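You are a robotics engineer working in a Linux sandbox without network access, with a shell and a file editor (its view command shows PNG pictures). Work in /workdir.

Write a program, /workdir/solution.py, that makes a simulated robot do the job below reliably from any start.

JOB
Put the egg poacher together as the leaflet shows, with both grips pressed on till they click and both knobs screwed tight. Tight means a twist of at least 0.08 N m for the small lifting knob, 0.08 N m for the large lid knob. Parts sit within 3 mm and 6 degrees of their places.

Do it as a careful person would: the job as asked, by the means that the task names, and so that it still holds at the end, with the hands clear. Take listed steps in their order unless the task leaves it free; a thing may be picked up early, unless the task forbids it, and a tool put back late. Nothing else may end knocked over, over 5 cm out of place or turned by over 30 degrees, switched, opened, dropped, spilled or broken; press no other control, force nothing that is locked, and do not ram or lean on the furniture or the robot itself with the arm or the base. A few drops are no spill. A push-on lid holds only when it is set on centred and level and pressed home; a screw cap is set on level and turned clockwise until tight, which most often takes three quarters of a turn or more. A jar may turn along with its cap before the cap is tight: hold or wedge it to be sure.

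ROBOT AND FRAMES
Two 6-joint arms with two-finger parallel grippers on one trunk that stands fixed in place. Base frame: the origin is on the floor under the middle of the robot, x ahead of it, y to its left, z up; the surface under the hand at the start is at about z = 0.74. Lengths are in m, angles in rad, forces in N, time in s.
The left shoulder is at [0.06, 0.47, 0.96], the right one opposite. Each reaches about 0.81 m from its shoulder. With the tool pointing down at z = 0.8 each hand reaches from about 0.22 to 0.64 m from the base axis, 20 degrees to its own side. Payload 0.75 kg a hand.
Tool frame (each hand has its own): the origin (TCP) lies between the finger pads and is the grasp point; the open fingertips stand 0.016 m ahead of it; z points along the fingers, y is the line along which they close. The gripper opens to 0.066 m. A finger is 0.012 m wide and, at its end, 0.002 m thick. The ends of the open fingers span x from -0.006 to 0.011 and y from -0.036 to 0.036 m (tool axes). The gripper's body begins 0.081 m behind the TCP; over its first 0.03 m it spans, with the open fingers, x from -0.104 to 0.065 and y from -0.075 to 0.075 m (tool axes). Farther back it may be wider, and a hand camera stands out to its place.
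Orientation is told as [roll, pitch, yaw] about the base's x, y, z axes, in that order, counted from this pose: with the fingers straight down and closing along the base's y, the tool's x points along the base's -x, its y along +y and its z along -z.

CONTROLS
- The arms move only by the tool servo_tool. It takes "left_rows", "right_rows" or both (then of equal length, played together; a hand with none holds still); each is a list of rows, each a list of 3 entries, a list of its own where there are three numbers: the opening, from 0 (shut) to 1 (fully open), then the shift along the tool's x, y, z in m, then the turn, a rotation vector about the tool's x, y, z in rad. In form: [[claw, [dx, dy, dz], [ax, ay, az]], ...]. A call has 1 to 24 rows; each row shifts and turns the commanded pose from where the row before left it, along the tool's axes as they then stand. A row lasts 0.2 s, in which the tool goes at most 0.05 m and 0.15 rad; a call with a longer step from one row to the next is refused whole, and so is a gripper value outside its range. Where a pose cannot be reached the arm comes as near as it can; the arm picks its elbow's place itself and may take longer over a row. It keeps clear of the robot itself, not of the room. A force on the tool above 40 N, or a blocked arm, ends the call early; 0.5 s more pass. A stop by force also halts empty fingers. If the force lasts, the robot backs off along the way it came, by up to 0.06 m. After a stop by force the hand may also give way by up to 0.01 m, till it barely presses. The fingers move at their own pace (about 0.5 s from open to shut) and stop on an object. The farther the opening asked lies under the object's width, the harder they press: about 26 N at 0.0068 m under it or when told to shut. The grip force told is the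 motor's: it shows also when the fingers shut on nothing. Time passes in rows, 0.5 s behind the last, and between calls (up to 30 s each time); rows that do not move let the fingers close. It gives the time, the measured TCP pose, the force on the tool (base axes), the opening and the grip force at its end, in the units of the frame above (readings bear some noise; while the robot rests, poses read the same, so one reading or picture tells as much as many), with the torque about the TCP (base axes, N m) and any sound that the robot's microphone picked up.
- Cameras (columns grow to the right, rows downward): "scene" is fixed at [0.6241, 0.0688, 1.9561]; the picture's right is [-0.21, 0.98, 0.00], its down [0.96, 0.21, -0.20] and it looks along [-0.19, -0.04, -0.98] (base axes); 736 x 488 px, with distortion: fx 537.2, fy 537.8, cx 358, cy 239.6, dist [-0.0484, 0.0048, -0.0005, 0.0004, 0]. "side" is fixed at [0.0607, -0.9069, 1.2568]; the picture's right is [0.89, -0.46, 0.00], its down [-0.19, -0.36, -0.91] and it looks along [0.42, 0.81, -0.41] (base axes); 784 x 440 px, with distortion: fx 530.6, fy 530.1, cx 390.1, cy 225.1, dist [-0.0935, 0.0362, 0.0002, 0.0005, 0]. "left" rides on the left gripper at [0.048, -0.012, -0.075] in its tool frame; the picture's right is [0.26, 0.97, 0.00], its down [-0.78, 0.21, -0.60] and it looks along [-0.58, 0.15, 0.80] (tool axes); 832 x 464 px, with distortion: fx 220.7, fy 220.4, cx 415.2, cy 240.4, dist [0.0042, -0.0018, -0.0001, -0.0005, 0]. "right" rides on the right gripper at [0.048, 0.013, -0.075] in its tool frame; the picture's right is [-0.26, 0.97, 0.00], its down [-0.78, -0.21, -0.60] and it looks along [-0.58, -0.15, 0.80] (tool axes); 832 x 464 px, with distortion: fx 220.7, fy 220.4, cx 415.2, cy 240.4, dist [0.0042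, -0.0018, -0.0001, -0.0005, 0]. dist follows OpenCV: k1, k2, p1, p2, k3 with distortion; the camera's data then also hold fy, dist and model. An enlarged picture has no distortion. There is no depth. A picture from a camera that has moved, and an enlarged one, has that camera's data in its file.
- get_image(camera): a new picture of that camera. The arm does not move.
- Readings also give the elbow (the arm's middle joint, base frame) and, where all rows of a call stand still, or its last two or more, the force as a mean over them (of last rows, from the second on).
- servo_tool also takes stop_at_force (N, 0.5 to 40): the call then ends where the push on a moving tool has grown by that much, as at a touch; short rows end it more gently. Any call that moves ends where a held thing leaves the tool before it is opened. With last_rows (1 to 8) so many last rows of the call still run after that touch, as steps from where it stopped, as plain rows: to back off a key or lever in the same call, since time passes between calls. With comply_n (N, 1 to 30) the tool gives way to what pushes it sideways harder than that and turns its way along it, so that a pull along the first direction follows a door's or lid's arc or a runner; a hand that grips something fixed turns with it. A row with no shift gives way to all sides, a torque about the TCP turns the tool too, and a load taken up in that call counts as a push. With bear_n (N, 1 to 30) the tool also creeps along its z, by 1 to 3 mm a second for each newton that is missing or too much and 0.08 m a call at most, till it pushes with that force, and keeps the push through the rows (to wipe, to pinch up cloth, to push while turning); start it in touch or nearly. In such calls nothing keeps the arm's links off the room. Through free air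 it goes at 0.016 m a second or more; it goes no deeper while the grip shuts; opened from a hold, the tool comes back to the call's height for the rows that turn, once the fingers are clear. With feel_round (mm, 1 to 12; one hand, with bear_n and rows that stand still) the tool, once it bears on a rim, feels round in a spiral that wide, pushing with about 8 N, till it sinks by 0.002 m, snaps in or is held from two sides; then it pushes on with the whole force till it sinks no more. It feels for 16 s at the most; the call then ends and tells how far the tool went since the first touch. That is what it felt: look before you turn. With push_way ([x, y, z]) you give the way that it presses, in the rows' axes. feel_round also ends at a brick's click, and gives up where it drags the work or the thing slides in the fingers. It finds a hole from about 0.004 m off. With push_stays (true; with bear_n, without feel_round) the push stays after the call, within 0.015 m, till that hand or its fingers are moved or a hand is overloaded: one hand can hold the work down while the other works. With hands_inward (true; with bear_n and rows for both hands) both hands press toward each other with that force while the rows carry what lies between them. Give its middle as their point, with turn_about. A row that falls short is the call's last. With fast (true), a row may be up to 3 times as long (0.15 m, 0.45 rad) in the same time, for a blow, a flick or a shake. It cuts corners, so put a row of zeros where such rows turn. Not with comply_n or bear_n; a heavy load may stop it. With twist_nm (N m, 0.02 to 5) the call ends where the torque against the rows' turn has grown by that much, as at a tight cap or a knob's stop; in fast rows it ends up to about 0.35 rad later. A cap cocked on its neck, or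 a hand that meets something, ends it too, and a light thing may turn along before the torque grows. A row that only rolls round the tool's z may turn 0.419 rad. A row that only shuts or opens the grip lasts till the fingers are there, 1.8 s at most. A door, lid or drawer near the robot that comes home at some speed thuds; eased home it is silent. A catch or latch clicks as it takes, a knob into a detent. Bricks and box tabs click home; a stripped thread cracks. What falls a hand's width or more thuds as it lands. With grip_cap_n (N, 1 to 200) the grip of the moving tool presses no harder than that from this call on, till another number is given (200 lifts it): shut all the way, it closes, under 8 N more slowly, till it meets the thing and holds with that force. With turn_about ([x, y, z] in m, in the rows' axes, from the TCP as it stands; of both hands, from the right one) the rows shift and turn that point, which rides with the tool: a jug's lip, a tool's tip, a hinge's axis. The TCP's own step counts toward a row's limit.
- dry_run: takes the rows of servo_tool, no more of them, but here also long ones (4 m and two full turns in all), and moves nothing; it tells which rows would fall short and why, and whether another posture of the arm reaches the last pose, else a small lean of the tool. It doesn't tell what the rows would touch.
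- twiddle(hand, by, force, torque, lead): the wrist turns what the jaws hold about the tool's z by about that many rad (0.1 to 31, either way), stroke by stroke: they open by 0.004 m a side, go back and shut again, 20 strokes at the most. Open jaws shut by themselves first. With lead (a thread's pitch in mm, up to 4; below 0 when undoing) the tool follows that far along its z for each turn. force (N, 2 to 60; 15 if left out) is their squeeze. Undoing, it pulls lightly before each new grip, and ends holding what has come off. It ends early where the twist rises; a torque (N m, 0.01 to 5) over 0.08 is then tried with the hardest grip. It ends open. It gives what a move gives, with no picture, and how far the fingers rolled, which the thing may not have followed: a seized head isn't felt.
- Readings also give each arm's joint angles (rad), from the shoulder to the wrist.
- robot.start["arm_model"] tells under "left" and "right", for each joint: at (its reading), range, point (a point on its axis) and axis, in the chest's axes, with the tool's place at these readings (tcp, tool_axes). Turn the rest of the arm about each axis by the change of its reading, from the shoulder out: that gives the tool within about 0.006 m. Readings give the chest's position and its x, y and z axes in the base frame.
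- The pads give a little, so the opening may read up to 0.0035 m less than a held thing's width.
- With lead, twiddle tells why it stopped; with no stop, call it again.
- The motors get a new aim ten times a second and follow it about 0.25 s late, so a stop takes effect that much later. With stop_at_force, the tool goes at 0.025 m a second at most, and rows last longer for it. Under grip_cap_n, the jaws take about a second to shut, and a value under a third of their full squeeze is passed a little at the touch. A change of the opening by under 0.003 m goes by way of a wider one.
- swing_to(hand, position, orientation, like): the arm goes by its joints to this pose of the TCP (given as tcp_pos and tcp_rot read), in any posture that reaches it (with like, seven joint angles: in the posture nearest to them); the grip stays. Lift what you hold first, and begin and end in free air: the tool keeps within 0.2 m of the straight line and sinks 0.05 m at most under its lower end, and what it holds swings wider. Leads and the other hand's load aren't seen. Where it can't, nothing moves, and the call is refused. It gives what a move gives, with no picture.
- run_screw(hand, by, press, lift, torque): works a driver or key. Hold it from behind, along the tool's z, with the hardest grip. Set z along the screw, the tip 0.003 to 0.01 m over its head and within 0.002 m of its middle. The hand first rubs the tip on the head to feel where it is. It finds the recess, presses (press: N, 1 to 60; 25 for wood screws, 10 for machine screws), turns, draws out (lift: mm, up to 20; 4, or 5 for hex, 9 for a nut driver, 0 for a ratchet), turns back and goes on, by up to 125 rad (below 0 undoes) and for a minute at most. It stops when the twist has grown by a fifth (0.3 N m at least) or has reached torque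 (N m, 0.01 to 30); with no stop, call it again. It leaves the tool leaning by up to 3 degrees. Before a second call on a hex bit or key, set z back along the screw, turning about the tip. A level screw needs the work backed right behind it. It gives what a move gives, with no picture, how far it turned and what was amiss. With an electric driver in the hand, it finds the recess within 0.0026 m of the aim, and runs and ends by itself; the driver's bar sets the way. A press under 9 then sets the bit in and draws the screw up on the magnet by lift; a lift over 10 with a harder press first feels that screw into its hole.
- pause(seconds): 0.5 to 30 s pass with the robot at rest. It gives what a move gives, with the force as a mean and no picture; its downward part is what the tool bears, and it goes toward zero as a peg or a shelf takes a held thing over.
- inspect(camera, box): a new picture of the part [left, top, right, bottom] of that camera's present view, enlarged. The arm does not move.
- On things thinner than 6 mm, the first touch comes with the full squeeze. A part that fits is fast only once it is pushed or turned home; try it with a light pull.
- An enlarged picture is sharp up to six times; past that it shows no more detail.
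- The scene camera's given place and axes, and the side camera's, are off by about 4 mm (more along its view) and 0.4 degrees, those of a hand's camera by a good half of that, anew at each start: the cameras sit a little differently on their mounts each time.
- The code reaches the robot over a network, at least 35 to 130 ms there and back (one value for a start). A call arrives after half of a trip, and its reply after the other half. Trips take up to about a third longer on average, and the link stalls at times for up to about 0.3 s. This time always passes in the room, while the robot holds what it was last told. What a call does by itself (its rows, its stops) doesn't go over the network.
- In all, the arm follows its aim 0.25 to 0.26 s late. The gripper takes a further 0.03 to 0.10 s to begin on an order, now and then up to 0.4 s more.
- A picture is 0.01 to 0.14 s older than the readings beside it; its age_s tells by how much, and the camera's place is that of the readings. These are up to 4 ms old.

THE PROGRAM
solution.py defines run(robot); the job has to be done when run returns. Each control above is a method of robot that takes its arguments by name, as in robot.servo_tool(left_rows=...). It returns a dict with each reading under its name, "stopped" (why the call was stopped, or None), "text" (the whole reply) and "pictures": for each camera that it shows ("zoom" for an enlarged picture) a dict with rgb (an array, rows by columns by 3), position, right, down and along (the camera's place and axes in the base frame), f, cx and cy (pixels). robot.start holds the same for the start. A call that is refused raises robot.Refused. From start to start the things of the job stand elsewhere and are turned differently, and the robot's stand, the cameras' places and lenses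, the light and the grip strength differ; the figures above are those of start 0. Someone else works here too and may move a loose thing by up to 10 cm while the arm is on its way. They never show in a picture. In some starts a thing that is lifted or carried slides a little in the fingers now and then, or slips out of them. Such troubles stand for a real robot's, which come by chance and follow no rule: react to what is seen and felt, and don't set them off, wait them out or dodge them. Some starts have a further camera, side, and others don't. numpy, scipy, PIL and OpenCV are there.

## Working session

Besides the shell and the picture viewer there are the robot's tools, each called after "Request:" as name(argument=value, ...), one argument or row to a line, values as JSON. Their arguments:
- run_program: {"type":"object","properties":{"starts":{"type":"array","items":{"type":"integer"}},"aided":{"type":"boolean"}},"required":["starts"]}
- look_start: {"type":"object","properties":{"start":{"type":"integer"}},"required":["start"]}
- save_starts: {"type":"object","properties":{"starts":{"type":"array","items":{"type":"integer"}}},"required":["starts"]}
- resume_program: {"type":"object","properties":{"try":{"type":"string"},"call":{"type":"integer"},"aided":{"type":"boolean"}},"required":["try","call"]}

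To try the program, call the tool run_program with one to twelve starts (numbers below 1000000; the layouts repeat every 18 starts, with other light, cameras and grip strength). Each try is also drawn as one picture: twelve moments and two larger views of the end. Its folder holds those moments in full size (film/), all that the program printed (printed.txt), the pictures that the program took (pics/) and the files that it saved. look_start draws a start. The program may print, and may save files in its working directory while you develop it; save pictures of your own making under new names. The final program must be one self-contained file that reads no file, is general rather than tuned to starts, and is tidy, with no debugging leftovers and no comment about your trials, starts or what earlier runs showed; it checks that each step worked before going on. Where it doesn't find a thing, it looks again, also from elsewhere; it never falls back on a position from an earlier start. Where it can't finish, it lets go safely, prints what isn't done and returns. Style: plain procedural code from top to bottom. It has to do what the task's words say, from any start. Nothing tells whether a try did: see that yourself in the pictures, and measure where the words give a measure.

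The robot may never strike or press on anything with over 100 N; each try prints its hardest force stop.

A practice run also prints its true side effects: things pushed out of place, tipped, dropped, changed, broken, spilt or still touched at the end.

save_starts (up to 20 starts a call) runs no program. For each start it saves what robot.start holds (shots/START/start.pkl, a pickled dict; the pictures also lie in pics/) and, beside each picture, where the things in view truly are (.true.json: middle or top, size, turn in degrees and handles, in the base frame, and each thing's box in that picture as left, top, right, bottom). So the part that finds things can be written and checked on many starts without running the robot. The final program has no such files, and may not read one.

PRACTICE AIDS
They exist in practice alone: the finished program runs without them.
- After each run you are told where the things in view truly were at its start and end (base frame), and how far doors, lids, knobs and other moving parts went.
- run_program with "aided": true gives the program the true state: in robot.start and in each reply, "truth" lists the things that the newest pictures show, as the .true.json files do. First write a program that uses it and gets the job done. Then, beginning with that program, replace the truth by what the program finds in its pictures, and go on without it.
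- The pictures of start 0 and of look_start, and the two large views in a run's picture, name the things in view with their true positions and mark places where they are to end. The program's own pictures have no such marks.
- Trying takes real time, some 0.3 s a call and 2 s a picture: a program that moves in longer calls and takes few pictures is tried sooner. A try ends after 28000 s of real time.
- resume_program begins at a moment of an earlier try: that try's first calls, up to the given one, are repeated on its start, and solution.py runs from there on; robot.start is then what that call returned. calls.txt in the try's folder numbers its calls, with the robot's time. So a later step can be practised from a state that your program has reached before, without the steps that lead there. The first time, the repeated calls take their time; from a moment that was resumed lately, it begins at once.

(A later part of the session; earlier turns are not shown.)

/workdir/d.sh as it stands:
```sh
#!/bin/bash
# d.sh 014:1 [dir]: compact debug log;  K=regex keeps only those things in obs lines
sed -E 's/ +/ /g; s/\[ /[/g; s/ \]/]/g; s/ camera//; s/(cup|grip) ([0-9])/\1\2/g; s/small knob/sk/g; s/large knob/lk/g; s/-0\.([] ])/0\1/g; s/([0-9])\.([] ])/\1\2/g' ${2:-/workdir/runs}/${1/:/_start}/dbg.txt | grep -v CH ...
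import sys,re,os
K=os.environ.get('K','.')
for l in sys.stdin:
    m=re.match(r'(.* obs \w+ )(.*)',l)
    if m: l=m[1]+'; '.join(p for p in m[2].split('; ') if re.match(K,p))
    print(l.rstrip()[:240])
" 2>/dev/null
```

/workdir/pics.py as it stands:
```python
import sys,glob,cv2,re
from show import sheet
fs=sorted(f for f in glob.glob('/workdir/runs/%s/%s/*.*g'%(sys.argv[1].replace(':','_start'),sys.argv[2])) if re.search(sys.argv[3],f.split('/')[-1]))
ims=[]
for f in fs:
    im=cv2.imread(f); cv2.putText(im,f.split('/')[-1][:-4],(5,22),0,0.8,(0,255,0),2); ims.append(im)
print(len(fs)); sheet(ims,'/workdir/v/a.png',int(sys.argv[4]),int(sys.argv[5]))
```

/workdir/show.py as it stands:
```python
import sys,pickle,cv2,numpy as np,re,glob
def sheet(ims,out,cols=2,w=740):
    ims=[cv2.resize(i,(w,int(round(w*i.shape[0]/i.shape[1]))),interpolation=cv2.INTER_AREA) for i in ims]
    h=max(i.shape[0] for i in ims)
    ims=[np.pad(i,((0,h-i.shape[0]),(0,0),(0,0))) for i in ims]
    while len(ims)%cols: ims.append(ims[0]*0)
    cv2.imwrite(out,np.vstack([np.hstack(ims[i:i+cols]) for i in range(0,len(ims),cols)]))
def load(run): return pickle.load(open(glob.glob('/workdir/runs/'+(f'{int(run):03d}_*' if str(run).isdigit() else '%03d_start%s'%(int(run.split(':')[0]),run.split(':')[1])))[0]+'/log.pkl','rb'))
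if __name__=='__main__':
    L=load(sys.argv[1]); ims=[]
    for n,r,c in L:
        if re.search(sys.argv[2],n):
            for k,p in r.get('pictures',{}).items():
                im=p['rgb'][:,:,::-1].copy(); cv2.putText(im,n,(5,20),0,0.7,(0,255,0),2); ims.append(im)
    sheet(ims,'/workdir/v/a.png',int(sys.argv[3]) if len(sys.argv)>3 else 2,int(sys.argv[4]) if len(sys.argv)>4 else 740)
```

View /workdir/v/a.png

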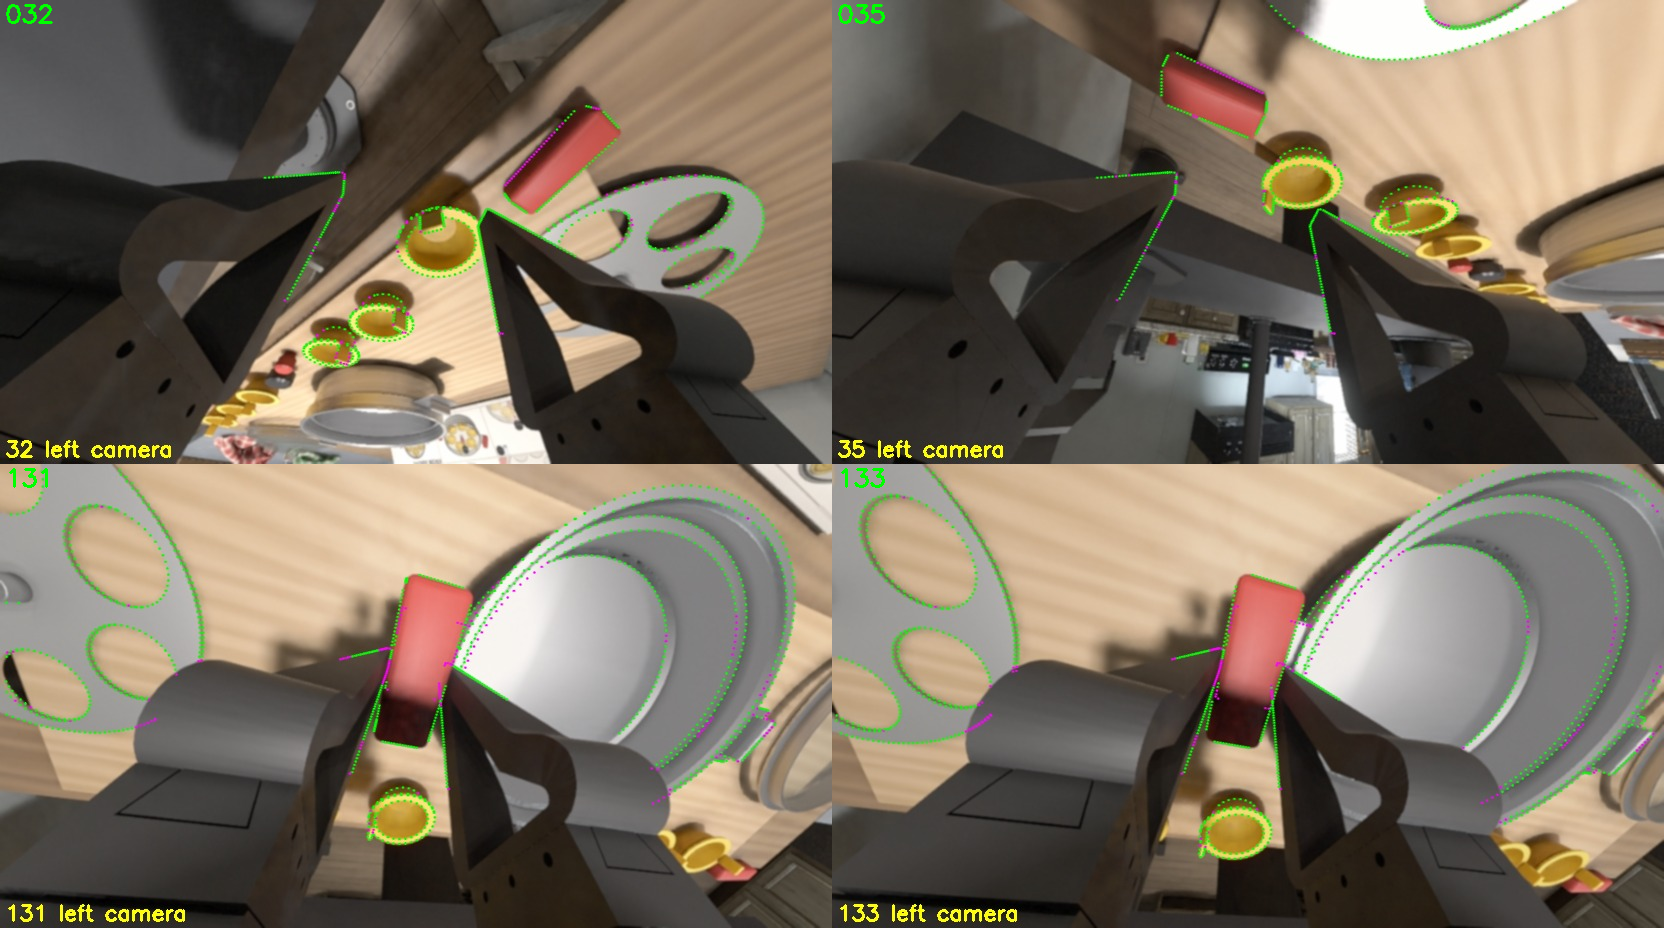

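```bash
cd /workdir && for s in 2 8 10 3 5 7 15; do echo == $s; ./d.sh 014:$s | sed '/STEP fit_cover/,$d' | grep -E 'PLAN|inhand|z16|z7|push(5|9)|MISS' | sed -E 's/ \[[^]]*\] w .*//' | cut -c1-110 | head -24; done
```

```text
== 2
[37 56s] PLAN grip1 left cost 0.4 pitch -20
[45 68s] inhand [-0.95 0.06 -1.13 -0.41 -2.23 0.02] 0.025
[51 78s] z16 d [-0.5 0.5 17.3 0.9 0.4 -0.3] F [-6.8, 3.4, 1.3]
[56 82s] z7 d [0.4 -0.5 5.8 0.3 -0.1 0] F [6.1, -3.2, -3.7]
[57 84s] push5 d [-0.8 0.5 -0.2 0.6 0.2 0.1] F [-1.6, 2.5, 4.2]
[60 86s] MISS grip1 [0.36 -0.15 1.46 0.02] heard: snap
[67 99s] PLAN grip2 right cost 0.3 pitch -20
[77 112s] inhand [0.69 0.27 0.53 -0.89 0.42 -0.12] 0.0253
[83 122s] z16 d [-0.1 -0.1 14.9 -0.3 0.1 0] F [3.7, 1.6, -2.1]
[86 124s] z7 d [1.9 2.1 12.8 0.2 -0.8 0.2] F [0.0, 2.0, 14.5]
[87 126s] push5 d [2.5 2.2 12.8 0.2 -1.1 0.4] F [-6.1, -5.0, 25.8]
[88 128s] push9 d [2.8 2.3 12.3 0.3 -1.1 0.4] F [-2.6, -1.2, 28.3]
[104 138s] PLAN grip2 right cost 0.2 pitch -20
[104 138s] inhand [0 0 0 0 0 0] 0.0249
[114 152s] z16 d [-0.4 -0.9 14.3 -0.3 -0.8 0.2] F [2.6, 2.2, -1.5]
[117 155s] z7 d [2.5 2.5 13 0.6 -1.2 0.5] F [-3.5, -1.4, 13.6]
[118 157s] push5 d [2.8 2.1 12.8 0.4 -1.1 0.2] F [-1.5, 0.3, 24.8]
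[119 159s] push9 d [2.7 0.7 12.6 0.2 -0.9 0.2] F [-4.2, -1.8, 25.7]
[134 166s] PLAN grip2 right cost 0.5 pitch -21
[134 166s] inhand [0 0 0 0 0 0] 0.0249
[139 176s] z16 d [0.1 -0.3 15.7 -0.1 -0.1 -0.1] F [0.9, 0.0, 2.1]
[141 178s] z7 d [1.6 0.7 13.4 0.4 -0.8 0.4] F [-2.6, -3.0, 15.4]
[142 180s] push5 d [2.2 1 12.9 0.7 -1.1 0] F [-8.3, -7.9, 26.7]
[143 182s] push9 d [2.9 1.6 12.9 0.9 -1.3 0] F [-5.9, -5.3, 29.7]
== 8
[36 55s] PLAN grip1 right cost 0.4 pitch -25
[46 69s] inhand [0.96 -0.27 -3.92 0.62 3.67 1.42] 0.0254
[52 78s] z16 d [-0.2 0.2 15.1 -0.2 0.1 0] F [1.1, 0.2, 1.6]
[58 84s] z7 d [-1.6 -0.5 6.6 0 -0.2 0.1] F [5.8, 4.4, -2.7]
[59 86s] push5 d [-1.7 -0.5 1.4 -0.1 -0.4 0.1] F [0.0, -1.3, 4.4]
[60 86s] push9 d [-2 -0.5 0 -0.4 0.3 -0.2] F [-7.3, -6.9, 9.7]
[63 89s] MISS grip1 [0.62 0.31 0.14 0.62] heard: snap
[71 105s] PLAN grip2 left cost 0.1 pitch 10
[80 121s] inhand [-0.69 0.17 0.18 -0.88 1.17 -0.4] 0.0253
[86 130s] z16 d [-0.6 -0.7 15.3 0.2 0.2 -0.2] F [1.2, -0.4, -2.4]
[89 132s] z7 d [4.8 -2.5 13.1 -0.6 -1.4 0] F [3.9, -1.9, 14.1]
[90 134s] push5 d [4.6 -2.3 12.7 -0.6 -1.5 0] F [0.3, -0.2, 23.8]
[91 136s] push9 d [3.1 3.3 8.5 -0.1 -1.2 0] F [4.6, -1.0, 23.8]
[97 146s] MISS grip2 [34.29 -25.87 5.9 1.81]
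== 10
[36 55s] PLAN grip1 right cost 0.4 pitch -20
[45 68s] inhand [0.15 0.22 -0.87 -0.47 -0.21 -0.02] 0.025
[51 78s] z16 d [0.7 0.5 16.6 -0.2 0.2 -0.1] F [5.7, 4.7, -2.0]
[53 80s] z7 d [2.2 2 13 0.2 -1 0.4] F [-0.5, -0.2, 13.2]
[54 82s] push5 d [2.4 2.2 12.7 0.4 -1.3 0] F [-5.9, -4.9, 24.6]
[55 83s] push9 d [2.6 2 12.3 0.7 -0.9 -0.2] F [-6.0, -4.1, 26.6]
[61 93s] MISS grip1 [27.06 -20.45 5.04 0.11] heard: snap
== 3
[33 50s] PLAN grip1 left cost 0.5 pitch -0
[41 60s] inhand [-0.19 -0.1 -0.06 0.4 -0.02 -0.45] 0.0251
[46 67s] z16 d [-0.1 -0.8 16.3 -0.3 -0.1 -0.4] F [1.6, 0.2, 0.5]
[47 68s] z7 d [-0.4 -0.1 8.2 -0.1 0 -0.3] F [1.0, -1.0, 2.4]
[48 70s] push5 d [-0.4 0.1 -0.7 0 0.2 0] F [-2.7, 2.2, 8.9]
[51 73s] MISS grip1 [0.5 -0.2 0.8 0.09] heard: snap
[55 80s] PLAN grip2 right cost 0.4 pitch -20
[66 93s] inhand [0.5 0.2 -0.12 -0.72 0.83 -0.04] 0.025
[72 103s] z16 d [0.2 -0.5 15.1 -0.3 -0.2 0.1] F [6.6, 5.4, -1.2]
[75 106s] z7 d [1.3 -0.2 11.6 0.3 -0.4 -0.4] F [-6.7, -7.8, 12.9]
[76 107s] push5 d [0.2 -0.8 0.1 -0.3 0.3 -0.3] F [-4.1, -3.6, 18.8]
[79 111s] MISS grip2 [1.03 0.49 1.32 0.15] heard: snap
== 5
[37 60s] PLAN grip1 right cost 1.6 pitch 25
[45 72s] inhand [0.36 0.06 -0.3 -0.4 -0.26 0.04] 0.0251
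[50 77s] z16 d [0 -0.5 14.5 0.2 -0.2 0] F [6.9, 7.8, -1.8]
[51 78s] z7 d [-0.3 -0.6 6.3 -0.1 0.1 0.1] F [-5.9, -5.0, 2.2]
[52 80s] push5 d [-0.5 -0.6 0.6 0 0.4 -0.2] F [-3.8, -3.1, 6.0]
[55 83s] MISS grip1 [0.47 0.44 0.71 0.19] heard: snap
[229 311s] PLAN grip2 left cost 0.2 pitch 20
[238 322s] inhand [0.2 0.03 -0.52 -0.44 0.21 -0.15] 0.025
[243 330s] z16 d [-0.5 0.2 14.7 0.1 0.1 -0.2] F [-2.6, 1.4, 0.8]
[249 336s] z7 d [-0.1 -0.1 6.3 -0.1 -0.2 -0.3] F [2.4, -1.8, -2.2]
[250 338s] push5 d [-0.7 0.1 0.2 0.1 0 -0.3] F [-2.0, 1.5, 6.5]
[253 340s] MISS grip2 [0.59 -0.01 0.72 0.65] heard: snap
== 7
[147 172s] PLAN grip1 left cost 0.1 pitch -15
[233 255s] PLAN grip1 left cost 0.1 pitch -15
[246 271s] inhand [0.12 -0.05 0.36 0.24 -1.58 0] 0.0254
[251 279s] z16 d [-0.2 -0.2 14.8 -0.1 -0.1 0.3] F [1.3, -0.1, 1.2]
[253 281s] z7 d [0.4 0.3 7.4 0.3 -0.1 0] F [0.1, 0.1, 0.9]
[254 282s] push5 d [-1.4 -0.1 -0.3 0 0 -0.1] F [-0.3, -0.7, 8.8]
[257 285s] MISS grip1 [0.39 -0.43 2.01 0.31] heard: snap
[264 298s] PLAN grip2 right cost 0.3 pitch -20
[274 312s] inhand [0.07 -0.04 -1.28 -0.21 0 0.12] 0.0253
[281 321s] z16 d [0.3 -0.6 14.9 -0.3 -0.2 0] F [2.5, 0.7, 1.0]
[284 324s] z7 d [1.2 0.7 11.8 -0.1 -0.7 0] F [-7.2, -4.9, 12.2]
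[285 326s] push5 d [-0.2 -0.3 0.3 -0.4 -0.2 0.1] F [-1.8, -1.0, 17.7]
[288 328s] MISS grip2 [0.86 0.24 1.31 0.05] heard: snap
== 15
[41 61s] inhand [-1.09 -0.07 0.67 -1.29 1.67 -1.52] 0.0209
[57 93s] PLAN grip1 left cost 0.3 pitch -15
[68 105s] inhand [1.03 -0.06 -0.46 0.63 -0.14 -0.23] 0.0252
[76 117s] z16 d [0.3 -0.3 15.7 0.1 0.2 0.3] F [7.6, -5.2, -1.1]
[82 122s] z7 d [-1.9 0.7 6.5 0.3 -0.1 0] F [2.2, 0.6, -2.2]
[83 124s] push5 d [-2.2 0.7 0.2 0.5 -0.1 -0.2] F [-2.0, -0.2, 11.1]
[86 127s] MISS grip1 [0.59 0.32 1.18 0.05] heard: snap
[93 140s] PLAN grip2 right cost 0.5 pitch -25
[103 153s] inhand [-0.16 -0.01 -0.19 -0.06 0.5 0.27] 0.0253
[112 165s] z16 d [1.1 0.2 16.1 0.1 -0.4 0] F [6.6, 6.1, -2.0]
[114 167s] z7 d [0 0 6.9 -0.1 0.1 0.1] F [-0.6, -0.8, 1.7]
[115 169s] push5 d [-0.8 -0.7 0.2 -0.1 0.2 -0.1] F [0.3, 0.9, 10.9]
[118 171s] MISS grip2 [0.53 -0.16 1.1 0.12] heard: snap
```

```bash
cd /workdir && for s in 3 5; do echo == $s; K='sk|plate|pan' ./d.sh 014:$s | sed -n '/STEP fit_knob/,/MISHAP/p' | sed -E 's/ \[[^]]*\] w .*//' ; done; echo == 15;  K='sk|plate|pan' ./d.sh 014:15 | sed -n '/STEP fit_knob sk/,/STROKES/p' | sed -E 's/ \[[^]]*\] w .*//' | tail -7; K='lk|lid|pan' ./d.sh 014:15 | sed -n '/STEP fit_cover lid/,/not on its/p' | sed -E 's/ \[[^]]*\] w .*//'
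```

```text
== 3
[98 141s] STEP fit_knob sk
[98 141s] PLAN sk left cost 0.4 pitch 25
[100 145s] obs left pan 0.72/1; plate 0.77/4; sk 0.74/9
[100 145s] match sk 0.76 [-0.24 0.14 0.29 0.31 0.61 -0.02]
[102 148s] obs left pan 0.73/1; plate 0.72/4; sk 0.93/9
[106 152s] obs left pan 0.82/0; plate 0.75/2; sk 0.81/7
[106 152s] inhand [-0.46 -0.14 -0.39 0.65 0.4 -0.35] 0.0238
[108 155s] obs left pan 0.82/1; plate 0.88/4; sk 0.88/7
[110 157s] obs left pan 0.82/1; plate 0.90/4; sk 0.86/7
[114 161s] z14 d [-0.1 0 12.5 0.3 -0.3 0] F [4.6, -5.1, -2.1]
[115 162s] push4 d [-0.9 0.7 9 0.4 -0.3 0.1] F [-2.2, 2.6, 8.6]
[118 166s] obs left pan 0.84/2 d[-1 0.4 0 0 0 0]; plate 0.87/5; sk 0.07/9
[118 166s] MISS sk [0.33 9.22 0.46 0.03]
[118 166s] MISHAP the sk is not on its stud
== 5
[278 370s] STEP fit_knob sk
[278 370s] PLAN sk left cost 0.5 pitch 30
[280 375s] obs left pan 0.80/2; plate 0.78/4; sk 0.76/9
[280 375s] match sk 0.80 [-0.48 -0.02 0.53 0.09 0.49 -0.02]
[282 377s] obs left pan 0.70/2 d[0.4 0 -0.1 0 -0.1 -1.2]; plate 0.73/1; sk 0.87/9
[282 377s] match sk 0.87 [-0.15 0.01 0.06 0.07 0.3 -0.07]
[287 382s] obs left pan 0.86/1; plate 0.53/0; sk 0.84/7
[287 382s] inhand [-0.19 0.07 0.09 0.02 0.59 -0.19] 0.0241
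[289 386s] obs left pan 0.86/1; plate 0.90/5; sk 0.91/7
[291 387s] obs left pan 0.83/1; plate 0.91/5; sk 0.83/7
[295 392s] z14 d [-0.6 -0.2 14.5 -0.3 0.2 -0.1] F [6.7, -5.5, -1.9]
[296 393s] push4 d [-1.4 1.7 9.2 -0.1 0.2 0.2] F [-4.6, 3.5, 9.7]
[299 396s] obs left pan 0.86/2 d[-0.1 -0.3 -0.1 0 0 1.1]; plate 0.89/6; sk 0.10/9
[299 396s] MISS sk [2.37 9.31 0.16 0.16]
[299 396s] MISHAP the sk is not on its stud
== 15
[152 228s] obs left pan 0.91/2; plate 0.78/5; sk 0.98/7 d[-0.3 0.2 0 0.3 0.8 1.1]
[154 229s] obs left pan 0.84/1; plate 0.80/5; sk 0.94/7
[157 233s] z14 d [-0.2 -0.5 14.8 0.2 -0.1 -0.1] F [-6.1, 6.3, -0.5]
[158 234s] push4 d [-0.5 0.9 5.5 0.7 0.2 0] F [-5.3, 5.4, 4.2]
[161 237s] obs left pan 0.87/3; plate 0.78/6; sk 1.00/8 d[-0.1 -0.4 -0.9 -0.3 0.1 -0.5]
[161 237s] MISS sk [0.09 4.29 0.5 0.52]
[161 237s] STROKES left [45 3.58 -86.42]
[447 702s] STEP fit_cover lid
[447 702s] PLAN lid right cost 1.1 pitch 45
[449 706s] obs right lid 0.66/4 d[0.8 -0.2 0 0 0 0]
[449 706s] match lid 0.72 [-1.86 -0.51 1.54 0.14 0.99 0]
[451 708s] obs right lid 0.81/4
[451 708s] match lid 0.79 [-0.1 -0.06 0.02 0.04 -0.02 0]
[455 712s] obs right lid 0.78/3
[455 712s] inhand [-0.04 0.21 0.64 -0.45 -1.13 0] 0.0211
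[457 716s] obs right pan 0.76/1; lid 0.80/3
[459 718s] obs right pan 0.71/1; lid 0.79/3
[465 724s] z20 d [-1.5 2.4 21.3 0.7 0.3 0] F [8.2, 7.3, -5.0]
[471 730s] z8 d [2.7 -1.1 9 0 -0.3 -0.2] F [-1.3, -3.3, 2.2]
[472 732s] push3 d [2.1 -0.5 7.5 0.2 -0.3 -0.1] F [-0.4, -2.0, 7.9]
[475 735s] obs right pan 0.48/0; lid 0.73/4 d[-1.7 3.1 -1 0.6 4.7 0]
[475 735s] MISS lid [2.35 6.66 4.54 0.12]
[475 735s] MISHAP the lid does not lie flat in the pan
[483 744s] REST lid left cost 0.9 [407 381.99 751.77] -59.99999999999999
[486 752s] obs left pan 0.19/0; lid 0.78/4 d[-3.8 -0.6 0.6 -0.3 -1.4 0]
[486 752s] match lid 0.79 [-0.07 0.03 0.04 0 -0.01 0]
[488 754s] obs left pan 0.20/0; lid 0.80/4
[488 754s] match lid 0.80 [-0.04 0.04 -0.01 -0.02 -0.03 0]
[495 761s] obs left pan 0.29/0; lid 0.78/2 d[3.3 -0.4 -4 -1.2 -4.6 0.5]
[495 761s] inhand [-1.33 0.6 3.23 -0.55 -4.49 0.12] 0.0213
[497 766s] obs left lid 0.77/2
[499 768s] obs left lid 0.72/2
[500 769s] z10 d [-1.6 -1 9.2 0.1 0.1 -0.1] F [0.6, -0.7, -1.9]
[501 770s] push0 d [-1.7 -0.8 0.4 -0.1 0.2 -0.1] F [-2.0, -0.1, -0.2]
[503 773s] PLAN lid left cost 0.7 pitch 35
[505 776s] obs left lid 0.65/4 d[4 -6.2 -0.5 0 -0.1 0]
[505 776s] match lid 0.63 [-1.54 1.23 -0.23 -0.81 -1.13 -0.01]
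[507 778s] obs left lid 0.64/3 d[2.3 -1.9 0.3 -0.1 -0.2 -0.1]
[507 778s] match lid 0.63 [1.12 4.21 -1.55 -2.68 -0.34 -0.01]
[510 782s] MISHAP the fingers missed the lid
[518 790s] PLAN lid left cost 0.7 pitch 35
[522 800s] obs left lid 0.64/4 d[4.8 9 0.5 0.6 -1.7 0]
[522 800s] match lid 0.65 [0.12 -0.17 -0.01 0.09 0.12 0]
[524 802s] obs left lid 0.77/4 d[-3.8 11.4 -1.4 -4 -2.4 -0.7]
[524 802s] match lid 0.76 [-0.02 -0.23 -0.03 0.04 0 0]
[524 802s] MISHAP the lid lies otherwise than planned
[533 813s] PLAN lid left cost 0.8 pitch -30
[536 819s] obs left lid 0.83/6
[536 819s] match lid 0.84 [-0.04 0 -0.07 0.03 -0.02 -0.01]
[538 821s] obs left lid 0.89/5
[544 827s] obs left lid 0.89/3 d[-0.2 0.9 -0.5 0.2 0.3 0]
[544 827s] inhand [0.67 0.05 -0.2 0.72 0.42 -0.26] 0.0217
[547 835s] obs left pan 0.75/2 d[4.2 -5.2 -0.4 -0.3 0.3 -2.3]; lid 0.71/3 d[-0.6 1.7 -0.4 -5 -2.4 -2.4]
[549 837s] obs left pan 0.58/1; lid 0.86/3 d[-0.1 0.8 -0.3 -0.3 -0.2 -0.2]
[555 843s] z20 d [0 0.4 20.6 -0.2 -0.2 0.4] F [11.2, -10.5, -4.8]
[561 849s] z8 d [-0.2 -0.8 6.3 -0.2 0.1 0.3] F [10.8, -8.3, -2.8]
[562 850s] push3 d [-1.5 2.2 1.6 0.3 0 0] F [8.9, -6.6, 1.6]
[565 854s] obs left pan 0.73/0 d[1.6 -2.3 0 0 0 0]; lid 0.52/5 d[0.2 -1.2 -0.5 -0.9 -1.6 0.2]
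[565 854s] MISS lid [4.38 1.19 1.71 0.27]
[565 854s] MISHAP the lid does not lie flat in the pan
[572 863s] PLAN lid left cost 1.6 pitch 40
[575 870s] obs left pan 0.56/0 d[-1 -0.3 0 0.1 -0.1 0.8]; lid 0.73/4 d[0.1 -2.6 -0.5 0 0.2 0]
[575 870s] match lid 0.79 [2.93 -1.39 0.02 0.59 1.23 0]
[577 872s] obs left pan 0.31/0; lid 0.69/4
[577 872s] match lid 0.77 [2.91 -1.33 0.04 0.53 0.98 0]
[583 879s] obs left pan 0.00/0; lid 0.79/2 d[2.6 -2.6 -0.5 -2 -2.7 0]
[583 879s] inhand [-3.15 -0.03 1.51 0.11 -3.24 -0.25] 0.0211
[585 882s] obs left pan 0.72/1; lid 0.71/2
[587 884s] obs left pan 0.74/1; lid 0.74/2
[588 885s] z20 d [0.1 0.2 19.3 0 -0.1 -0.2] F [0.3, -1.6, -1.9]
[590 887s] z8 d [-0.4 0.1 8.3 -0.1 0.3 0.2] F [0.1, 0.3, -3.1]
[591 888s] push3 d [-0.2 -0.3 1.5 -0.3 0.1 -0.1] F [2.0, -1.4, 0.7]
[594 891s] obs left pan 0.30/0; lid 0.75/4 d[-0.1 0.2 -0.9 0.4 -0.2 0]
[594 891s] MISS lid [0.34 0.47 0.11 0.17]
[594 891s] STEP fit_knob lk
[594 891s] PLAN lk left cost 0.8 pitch 40
[596 896s] obs left pan 0.75/1; lid 0.75/4; lk 0.88/8
[596 896s] match lk 0.89 [-0.48 0.1 0.37 0.18 0.36 0]
[598 898s] obs left pan 0.74/1; lid 0.84/4 d[0 0 -0.1 0 0 1]; lk 0.84/8
[598 898s] match lk 0.82 [-0.02 0.07 -0.04 0.2 0.1 -0.01]
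[603 904s] obs left pan 0.80/0; lid 0.78/2; lk 0.75/8
[603 904s] inhand [0.23 0.53 0.75 -1.36 -0.12 -0.06] 0.0384
[605 907s] obs left pan 0.27/0; lid 0.73/3 d[0.1 0.1 0 0 0 -1.1]; lk 0.75/8
[607 909s] obs left pan 0.20/0; lid 0.73/3; lk 0.78/8
[613 916s] z14 d [-0.3 -0.3 13.9 0 0 0] F [6.0, -6.6, -0.8]
[614 917s] push4 d [-0.6 0.4 9.9 -0.4 0.2 0] F [0.0, 0.1, 8.7]
[617 920s] obs left pan 0.29/0; lid 0.72/3; lk 0.10/9
[617 920s] MISS lk [1.6 9.68 0.49 0.14]
[617 920s] MISHAP the lk is not on its stud
```

```bash
cd /workdir && python3 pics.py 014:15 ov '449|459|507|565|594|607' 2 832
```

```text
6
```

View /workdir/v/a.png

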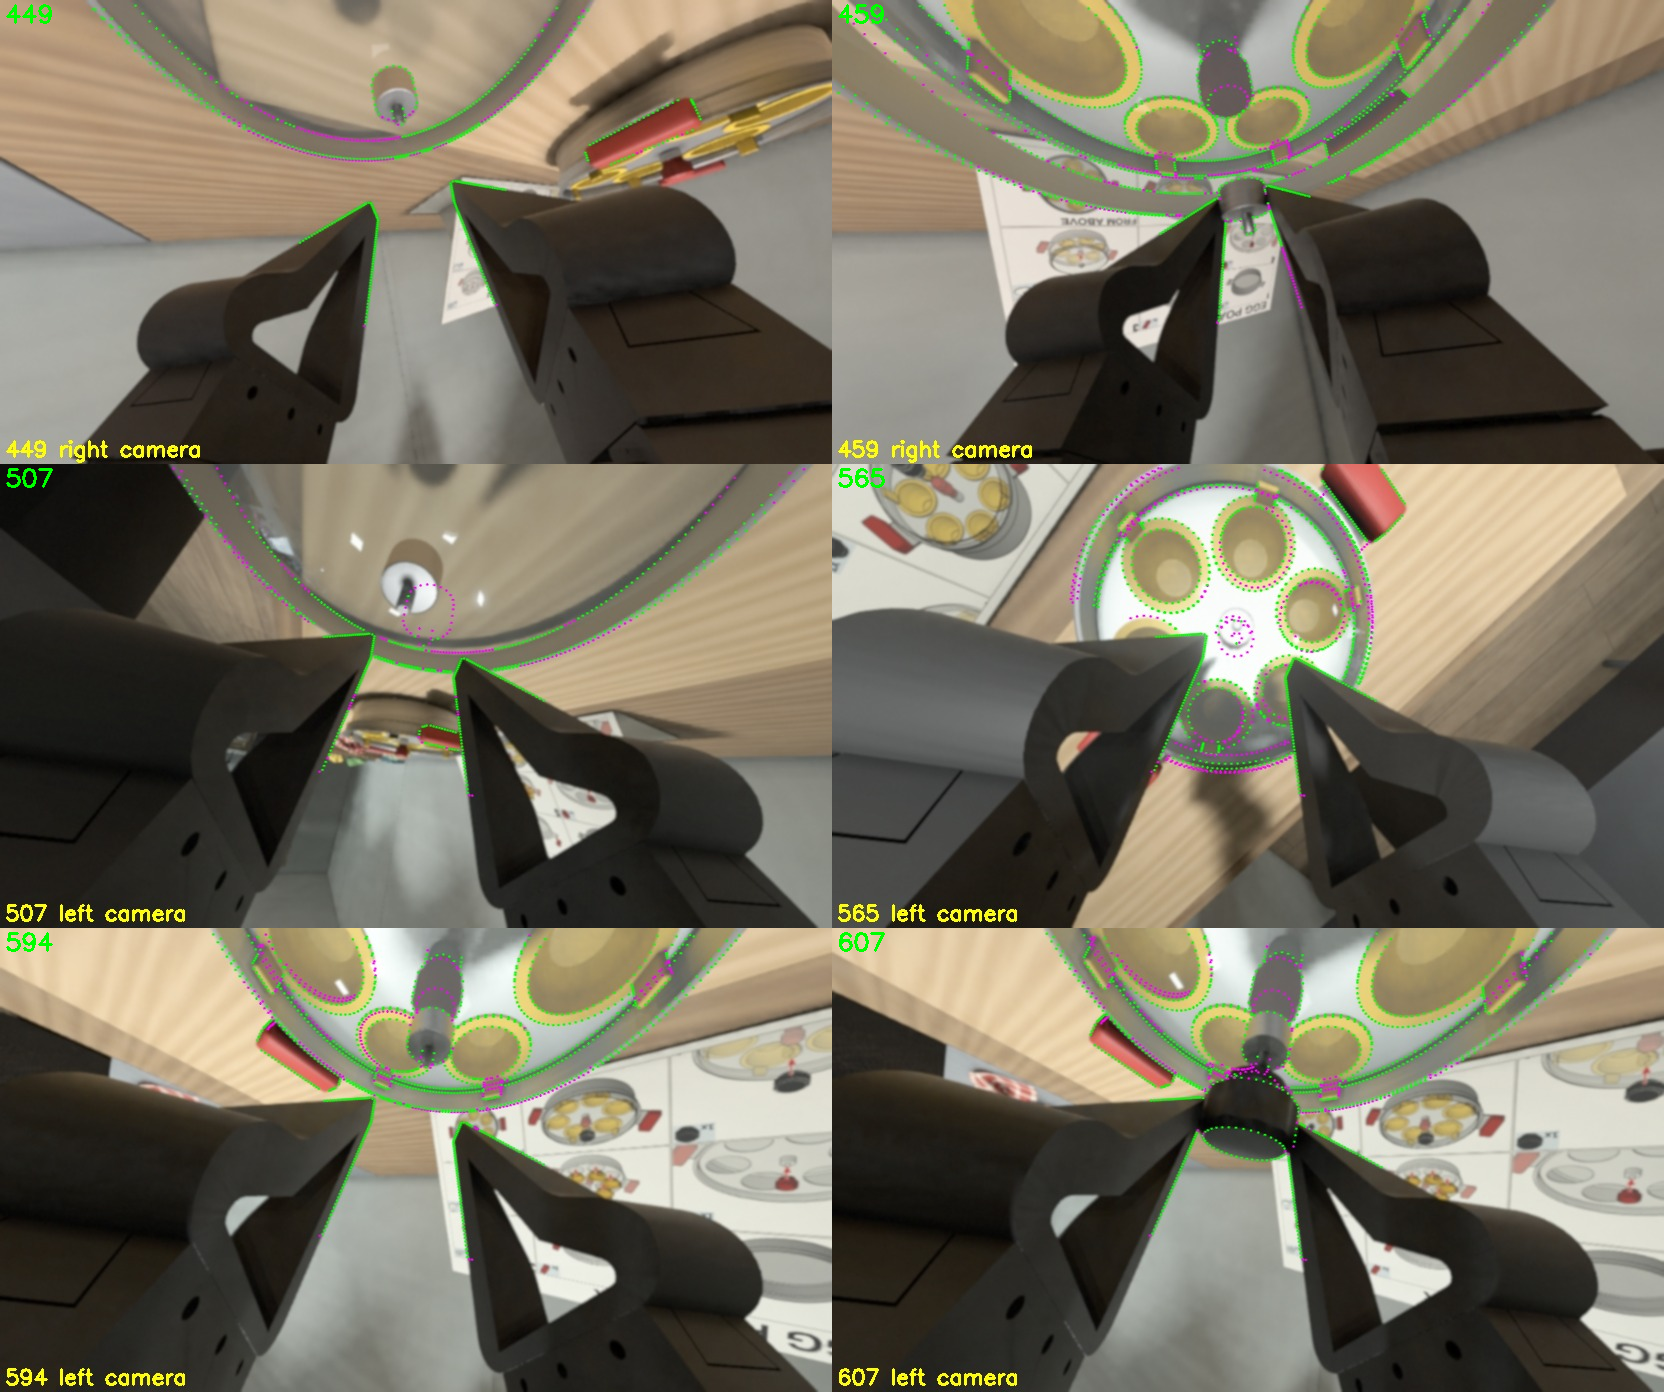

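```bash
cd /workdir && ls runs/014_start1/pics | grep -E '^03[3-6]' ; python3 - <<'EOF'
import cv2,numpy as np,glob
from show import sheet
ims=[]
for f in ['014_start1/pics/033_zoom.png','014_start1/pics/036_zoom.png','013_start6/pics/062_zoom.png','013_start6/pics/065_zoom.png']:
    g=glob.glob('runs/'+f.replace('_zoom','*')); im=cv2.imread(g[0]); ims.append(np.uint8(255*(im/255)**0.55))
sheet(ims,'v/a.png',2,700)
EOF
```

```text
033_right.json
033_right.png
036_right.json
036_right.pngTraceback (most recent call last):
  File "<stdin>", line 5, in <module>
IndexError: list index out of range
```

View /workdir/v/a.png

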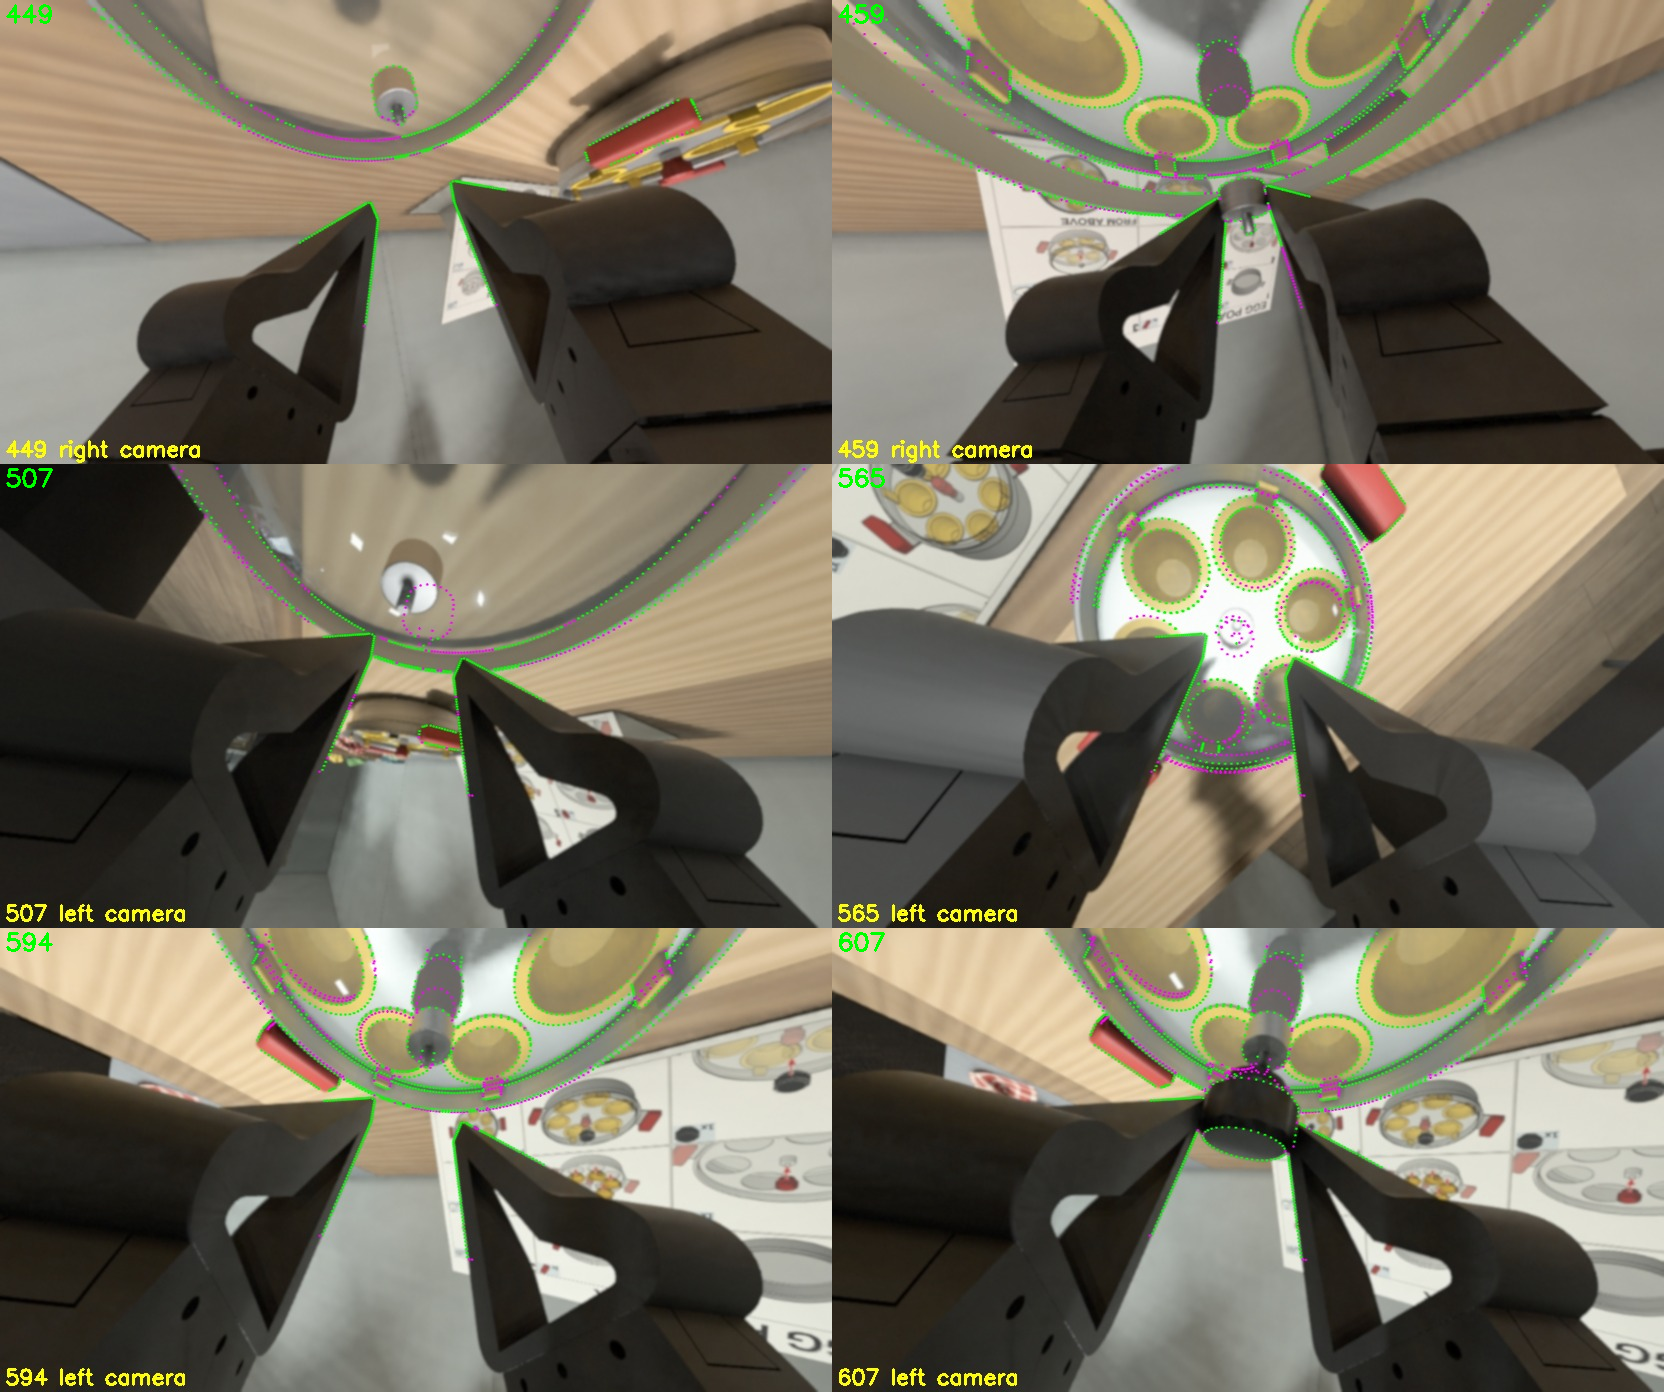

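```bash
cd /workdir && cat > raw.py <<'EOF'
"""raw.py cols width gamma RUN:start:call,call ... -> v/a.png"""
import sys,pickle,cv2,os,numpy as np
from show import sheet
if os.path.exists('v/a.png'): os.remove('v/a.png')
ims=[]
for a in sys.argv[4:]:
    r,s,cs=a.split(':'); cs=[int(c) for c in cs.split(',')]; f=open(f'runs/{r}_start{s}/rec.pkl','rb')
    for i in range(max(cs)+1):
        n,kw,rep=pickle.load(f)
        if i in cs:
            im=np.uint8(255*(cv2.imdecode(list(rep['pictures'].values())[0]['rgb'],1)[:,:,::-1]/255)**float(sys.argv[3])).copy()
            cv2.putText(im,f'{r}:{s}:{i}',(5,22),0,0.8,(0,255,0),2); ims.append(im)
sheet(ims,'v/a.png',int(sys.argv[1]),int(sys.argv[2]))
EOF
sed -i "s#^fs=sorted#import os\nif os.path.exists('/workdir/v/a.png'): os.remove('/workdir/v/a.png')\nfs=sorted#" pics.py
python3 raw.py 2 640 0.55 014:1:33,36 013:6:62,65
```

```text
(no output)
```

View /workdir/v/a.png

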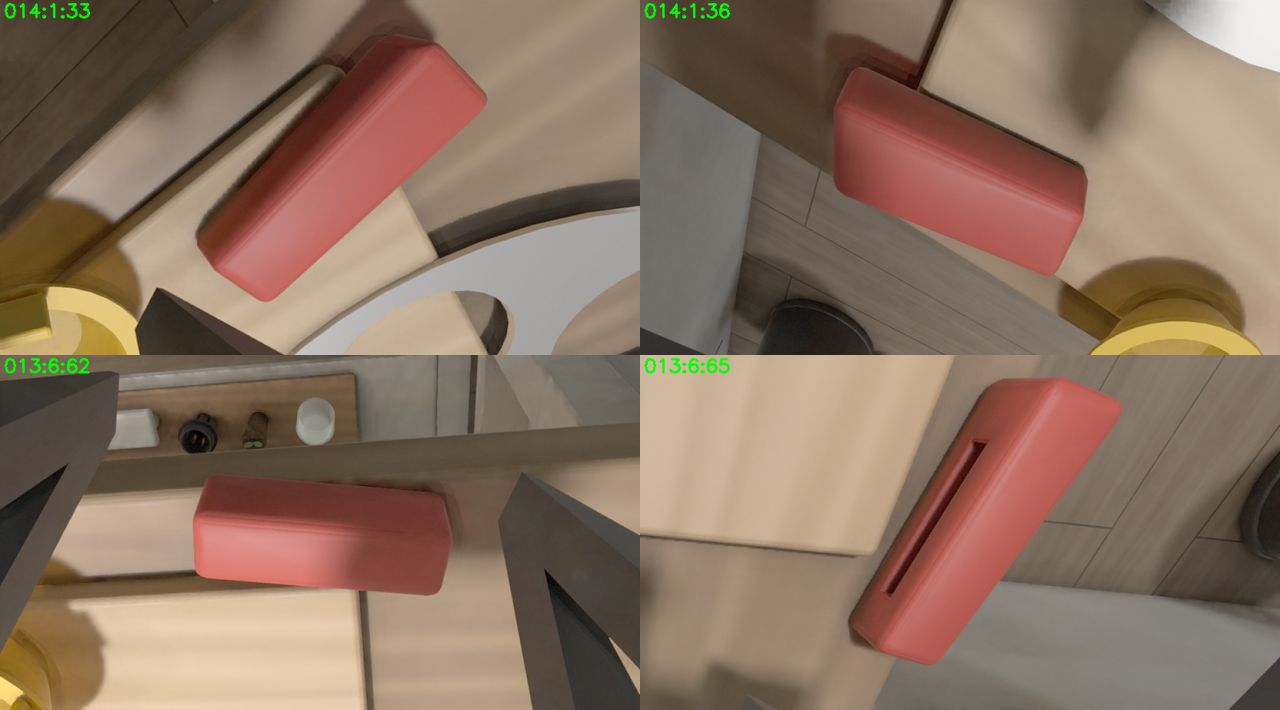

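```bash
cd /workdir && K='plate|pan' ./d.sh 014:7 | sed -n '/STEP fit_cover/,/MISHAP/p' | cut -c1-200; ./d.sh 014:15 | sed -n '/STROKES/,/STEP fit_cover lid/p' | grep -E 'gap|plate left|MISS|PLAN|REST|match|torque grew' | sed -E 's/ \[[^]]*\] w .*//; s/base.*pan/pan/; s/servo_tool stopped.*/twist/' | cut -c1-100 | awk '!/gap/ || NR%4==0'
```

```text
[288 328s] STEP fit_cover plate
[288 328s] PLAN plate left cost 1.0 pitch 30
[291 339s] obs left plate 0.92/5
[293 341s] obs left plate 0.92/5
[298 345s] obs left plate 0.91/4
[298 345s] inhand [0.56 0.06 -0.2 0.27 -0.1 0.02] 0.0182
[299 345s] >> servo_tool stopped in row 17 (left hand): the held thing left the tool; the commanded pose is now the measured one []
[299 349s] MISHAP stopped in row 17 (left hand): the held thing left the tool; the commanded pose is now the measured one
[178 279s] gap 4.91 pan [-0.78 1.08 0.12]
[191 312s] gap 3.90 pan [-2.15 1.08 0.15]
[203 343s] gap 2.88 pan [-1.9 -0.96 0.15]
[216 376s] gap 1.83 pan [-2.19 -0.54 0.18]
[229 408s] gap 0.77 pan [-2.44 -1.65 0.2]
[242 443s] gap -0.22 pan [-4.31 0.23 0.13]
[243 443s] >> twist
[247 447s] >> twist
[249 451s] gap -0.26 pan [-5.52 1.46 0.18]
[257 461s] plate left 0.1 [1.5 -0.04 0.08 0.08]
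[261 466s] plate left -0.4 [1.26 -0.08 0.1 0.36]
[263 468s] PLAN cup5 left cost 0.9 pitch 25
[267 474s] match cup5 0.88 [0.05 -0.09 -0.03 -0.23 -0.09 -0.43]
[283 492s] MISS cup5 [1.04 -0.17 0.39 0.5]
[283 492s] PLAN cup4 left cost 0.5 pitch -10
[285 497s] match cup4 0.75 [-0.02 -0.33 0.47 -0.45 0.19 -7.55]
[287 499s] match cup4 0.72 [-0.46 0.12 -0.15 0.52 1.06 21.58]
[309 526s] MISS cup4 [0.6 -0.53 0.37 1.86]
[309 526s] PLAN cup1 left cost 0.8 pitch 20
[312 533s] match cup1 0.85 [0.17 -0.07 -0.15 -0.24 -0.29 0.32]
[314 536s] match cup1 0.85 [-0.13 0.06 0.02 0.17 0.29 -0.3]
[340 564s] MISS cup1 [1.17 0.36 0.6 2.07]
[340 564s] PLAN cup6 right cost 1.9 pitch 35
[366 596s] MISS cup6 [0.61 -0.05 0.22 0.84]
[366 596s] PLAN cup2 right cost 5.6 pitch 15
[392 627s] MISS cup2 [0.14 -0.39 0.11 0.14]
[401 645s] plate left 4.4 [0.87 0.14 0.11 4.41]
[405 650s] plate left 0.5 [1.38 0.02 0.21 0.54]
[408 654s] plate left 0.1 [1.71 0.09 0.22 0.09]
[411 658s] plate left -0.4 [1.84 0.09 0.19 0.42]
[414 661s] plate left -0.3 [1.68 0.03 0.26 0.29]
[419 667s] plate left -0.3 [1.32 -0.02 0.18 0.25]
[421 669s] PLAN cup3 right cost 2.0 pitch 30
[426 679s] match cup3 0.84 [0.03 0.03 -0.04 0.04 -0.01 -0.16]
[447 702s] MISS cup3 [1.01 0.22 0.4 0.46]
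```

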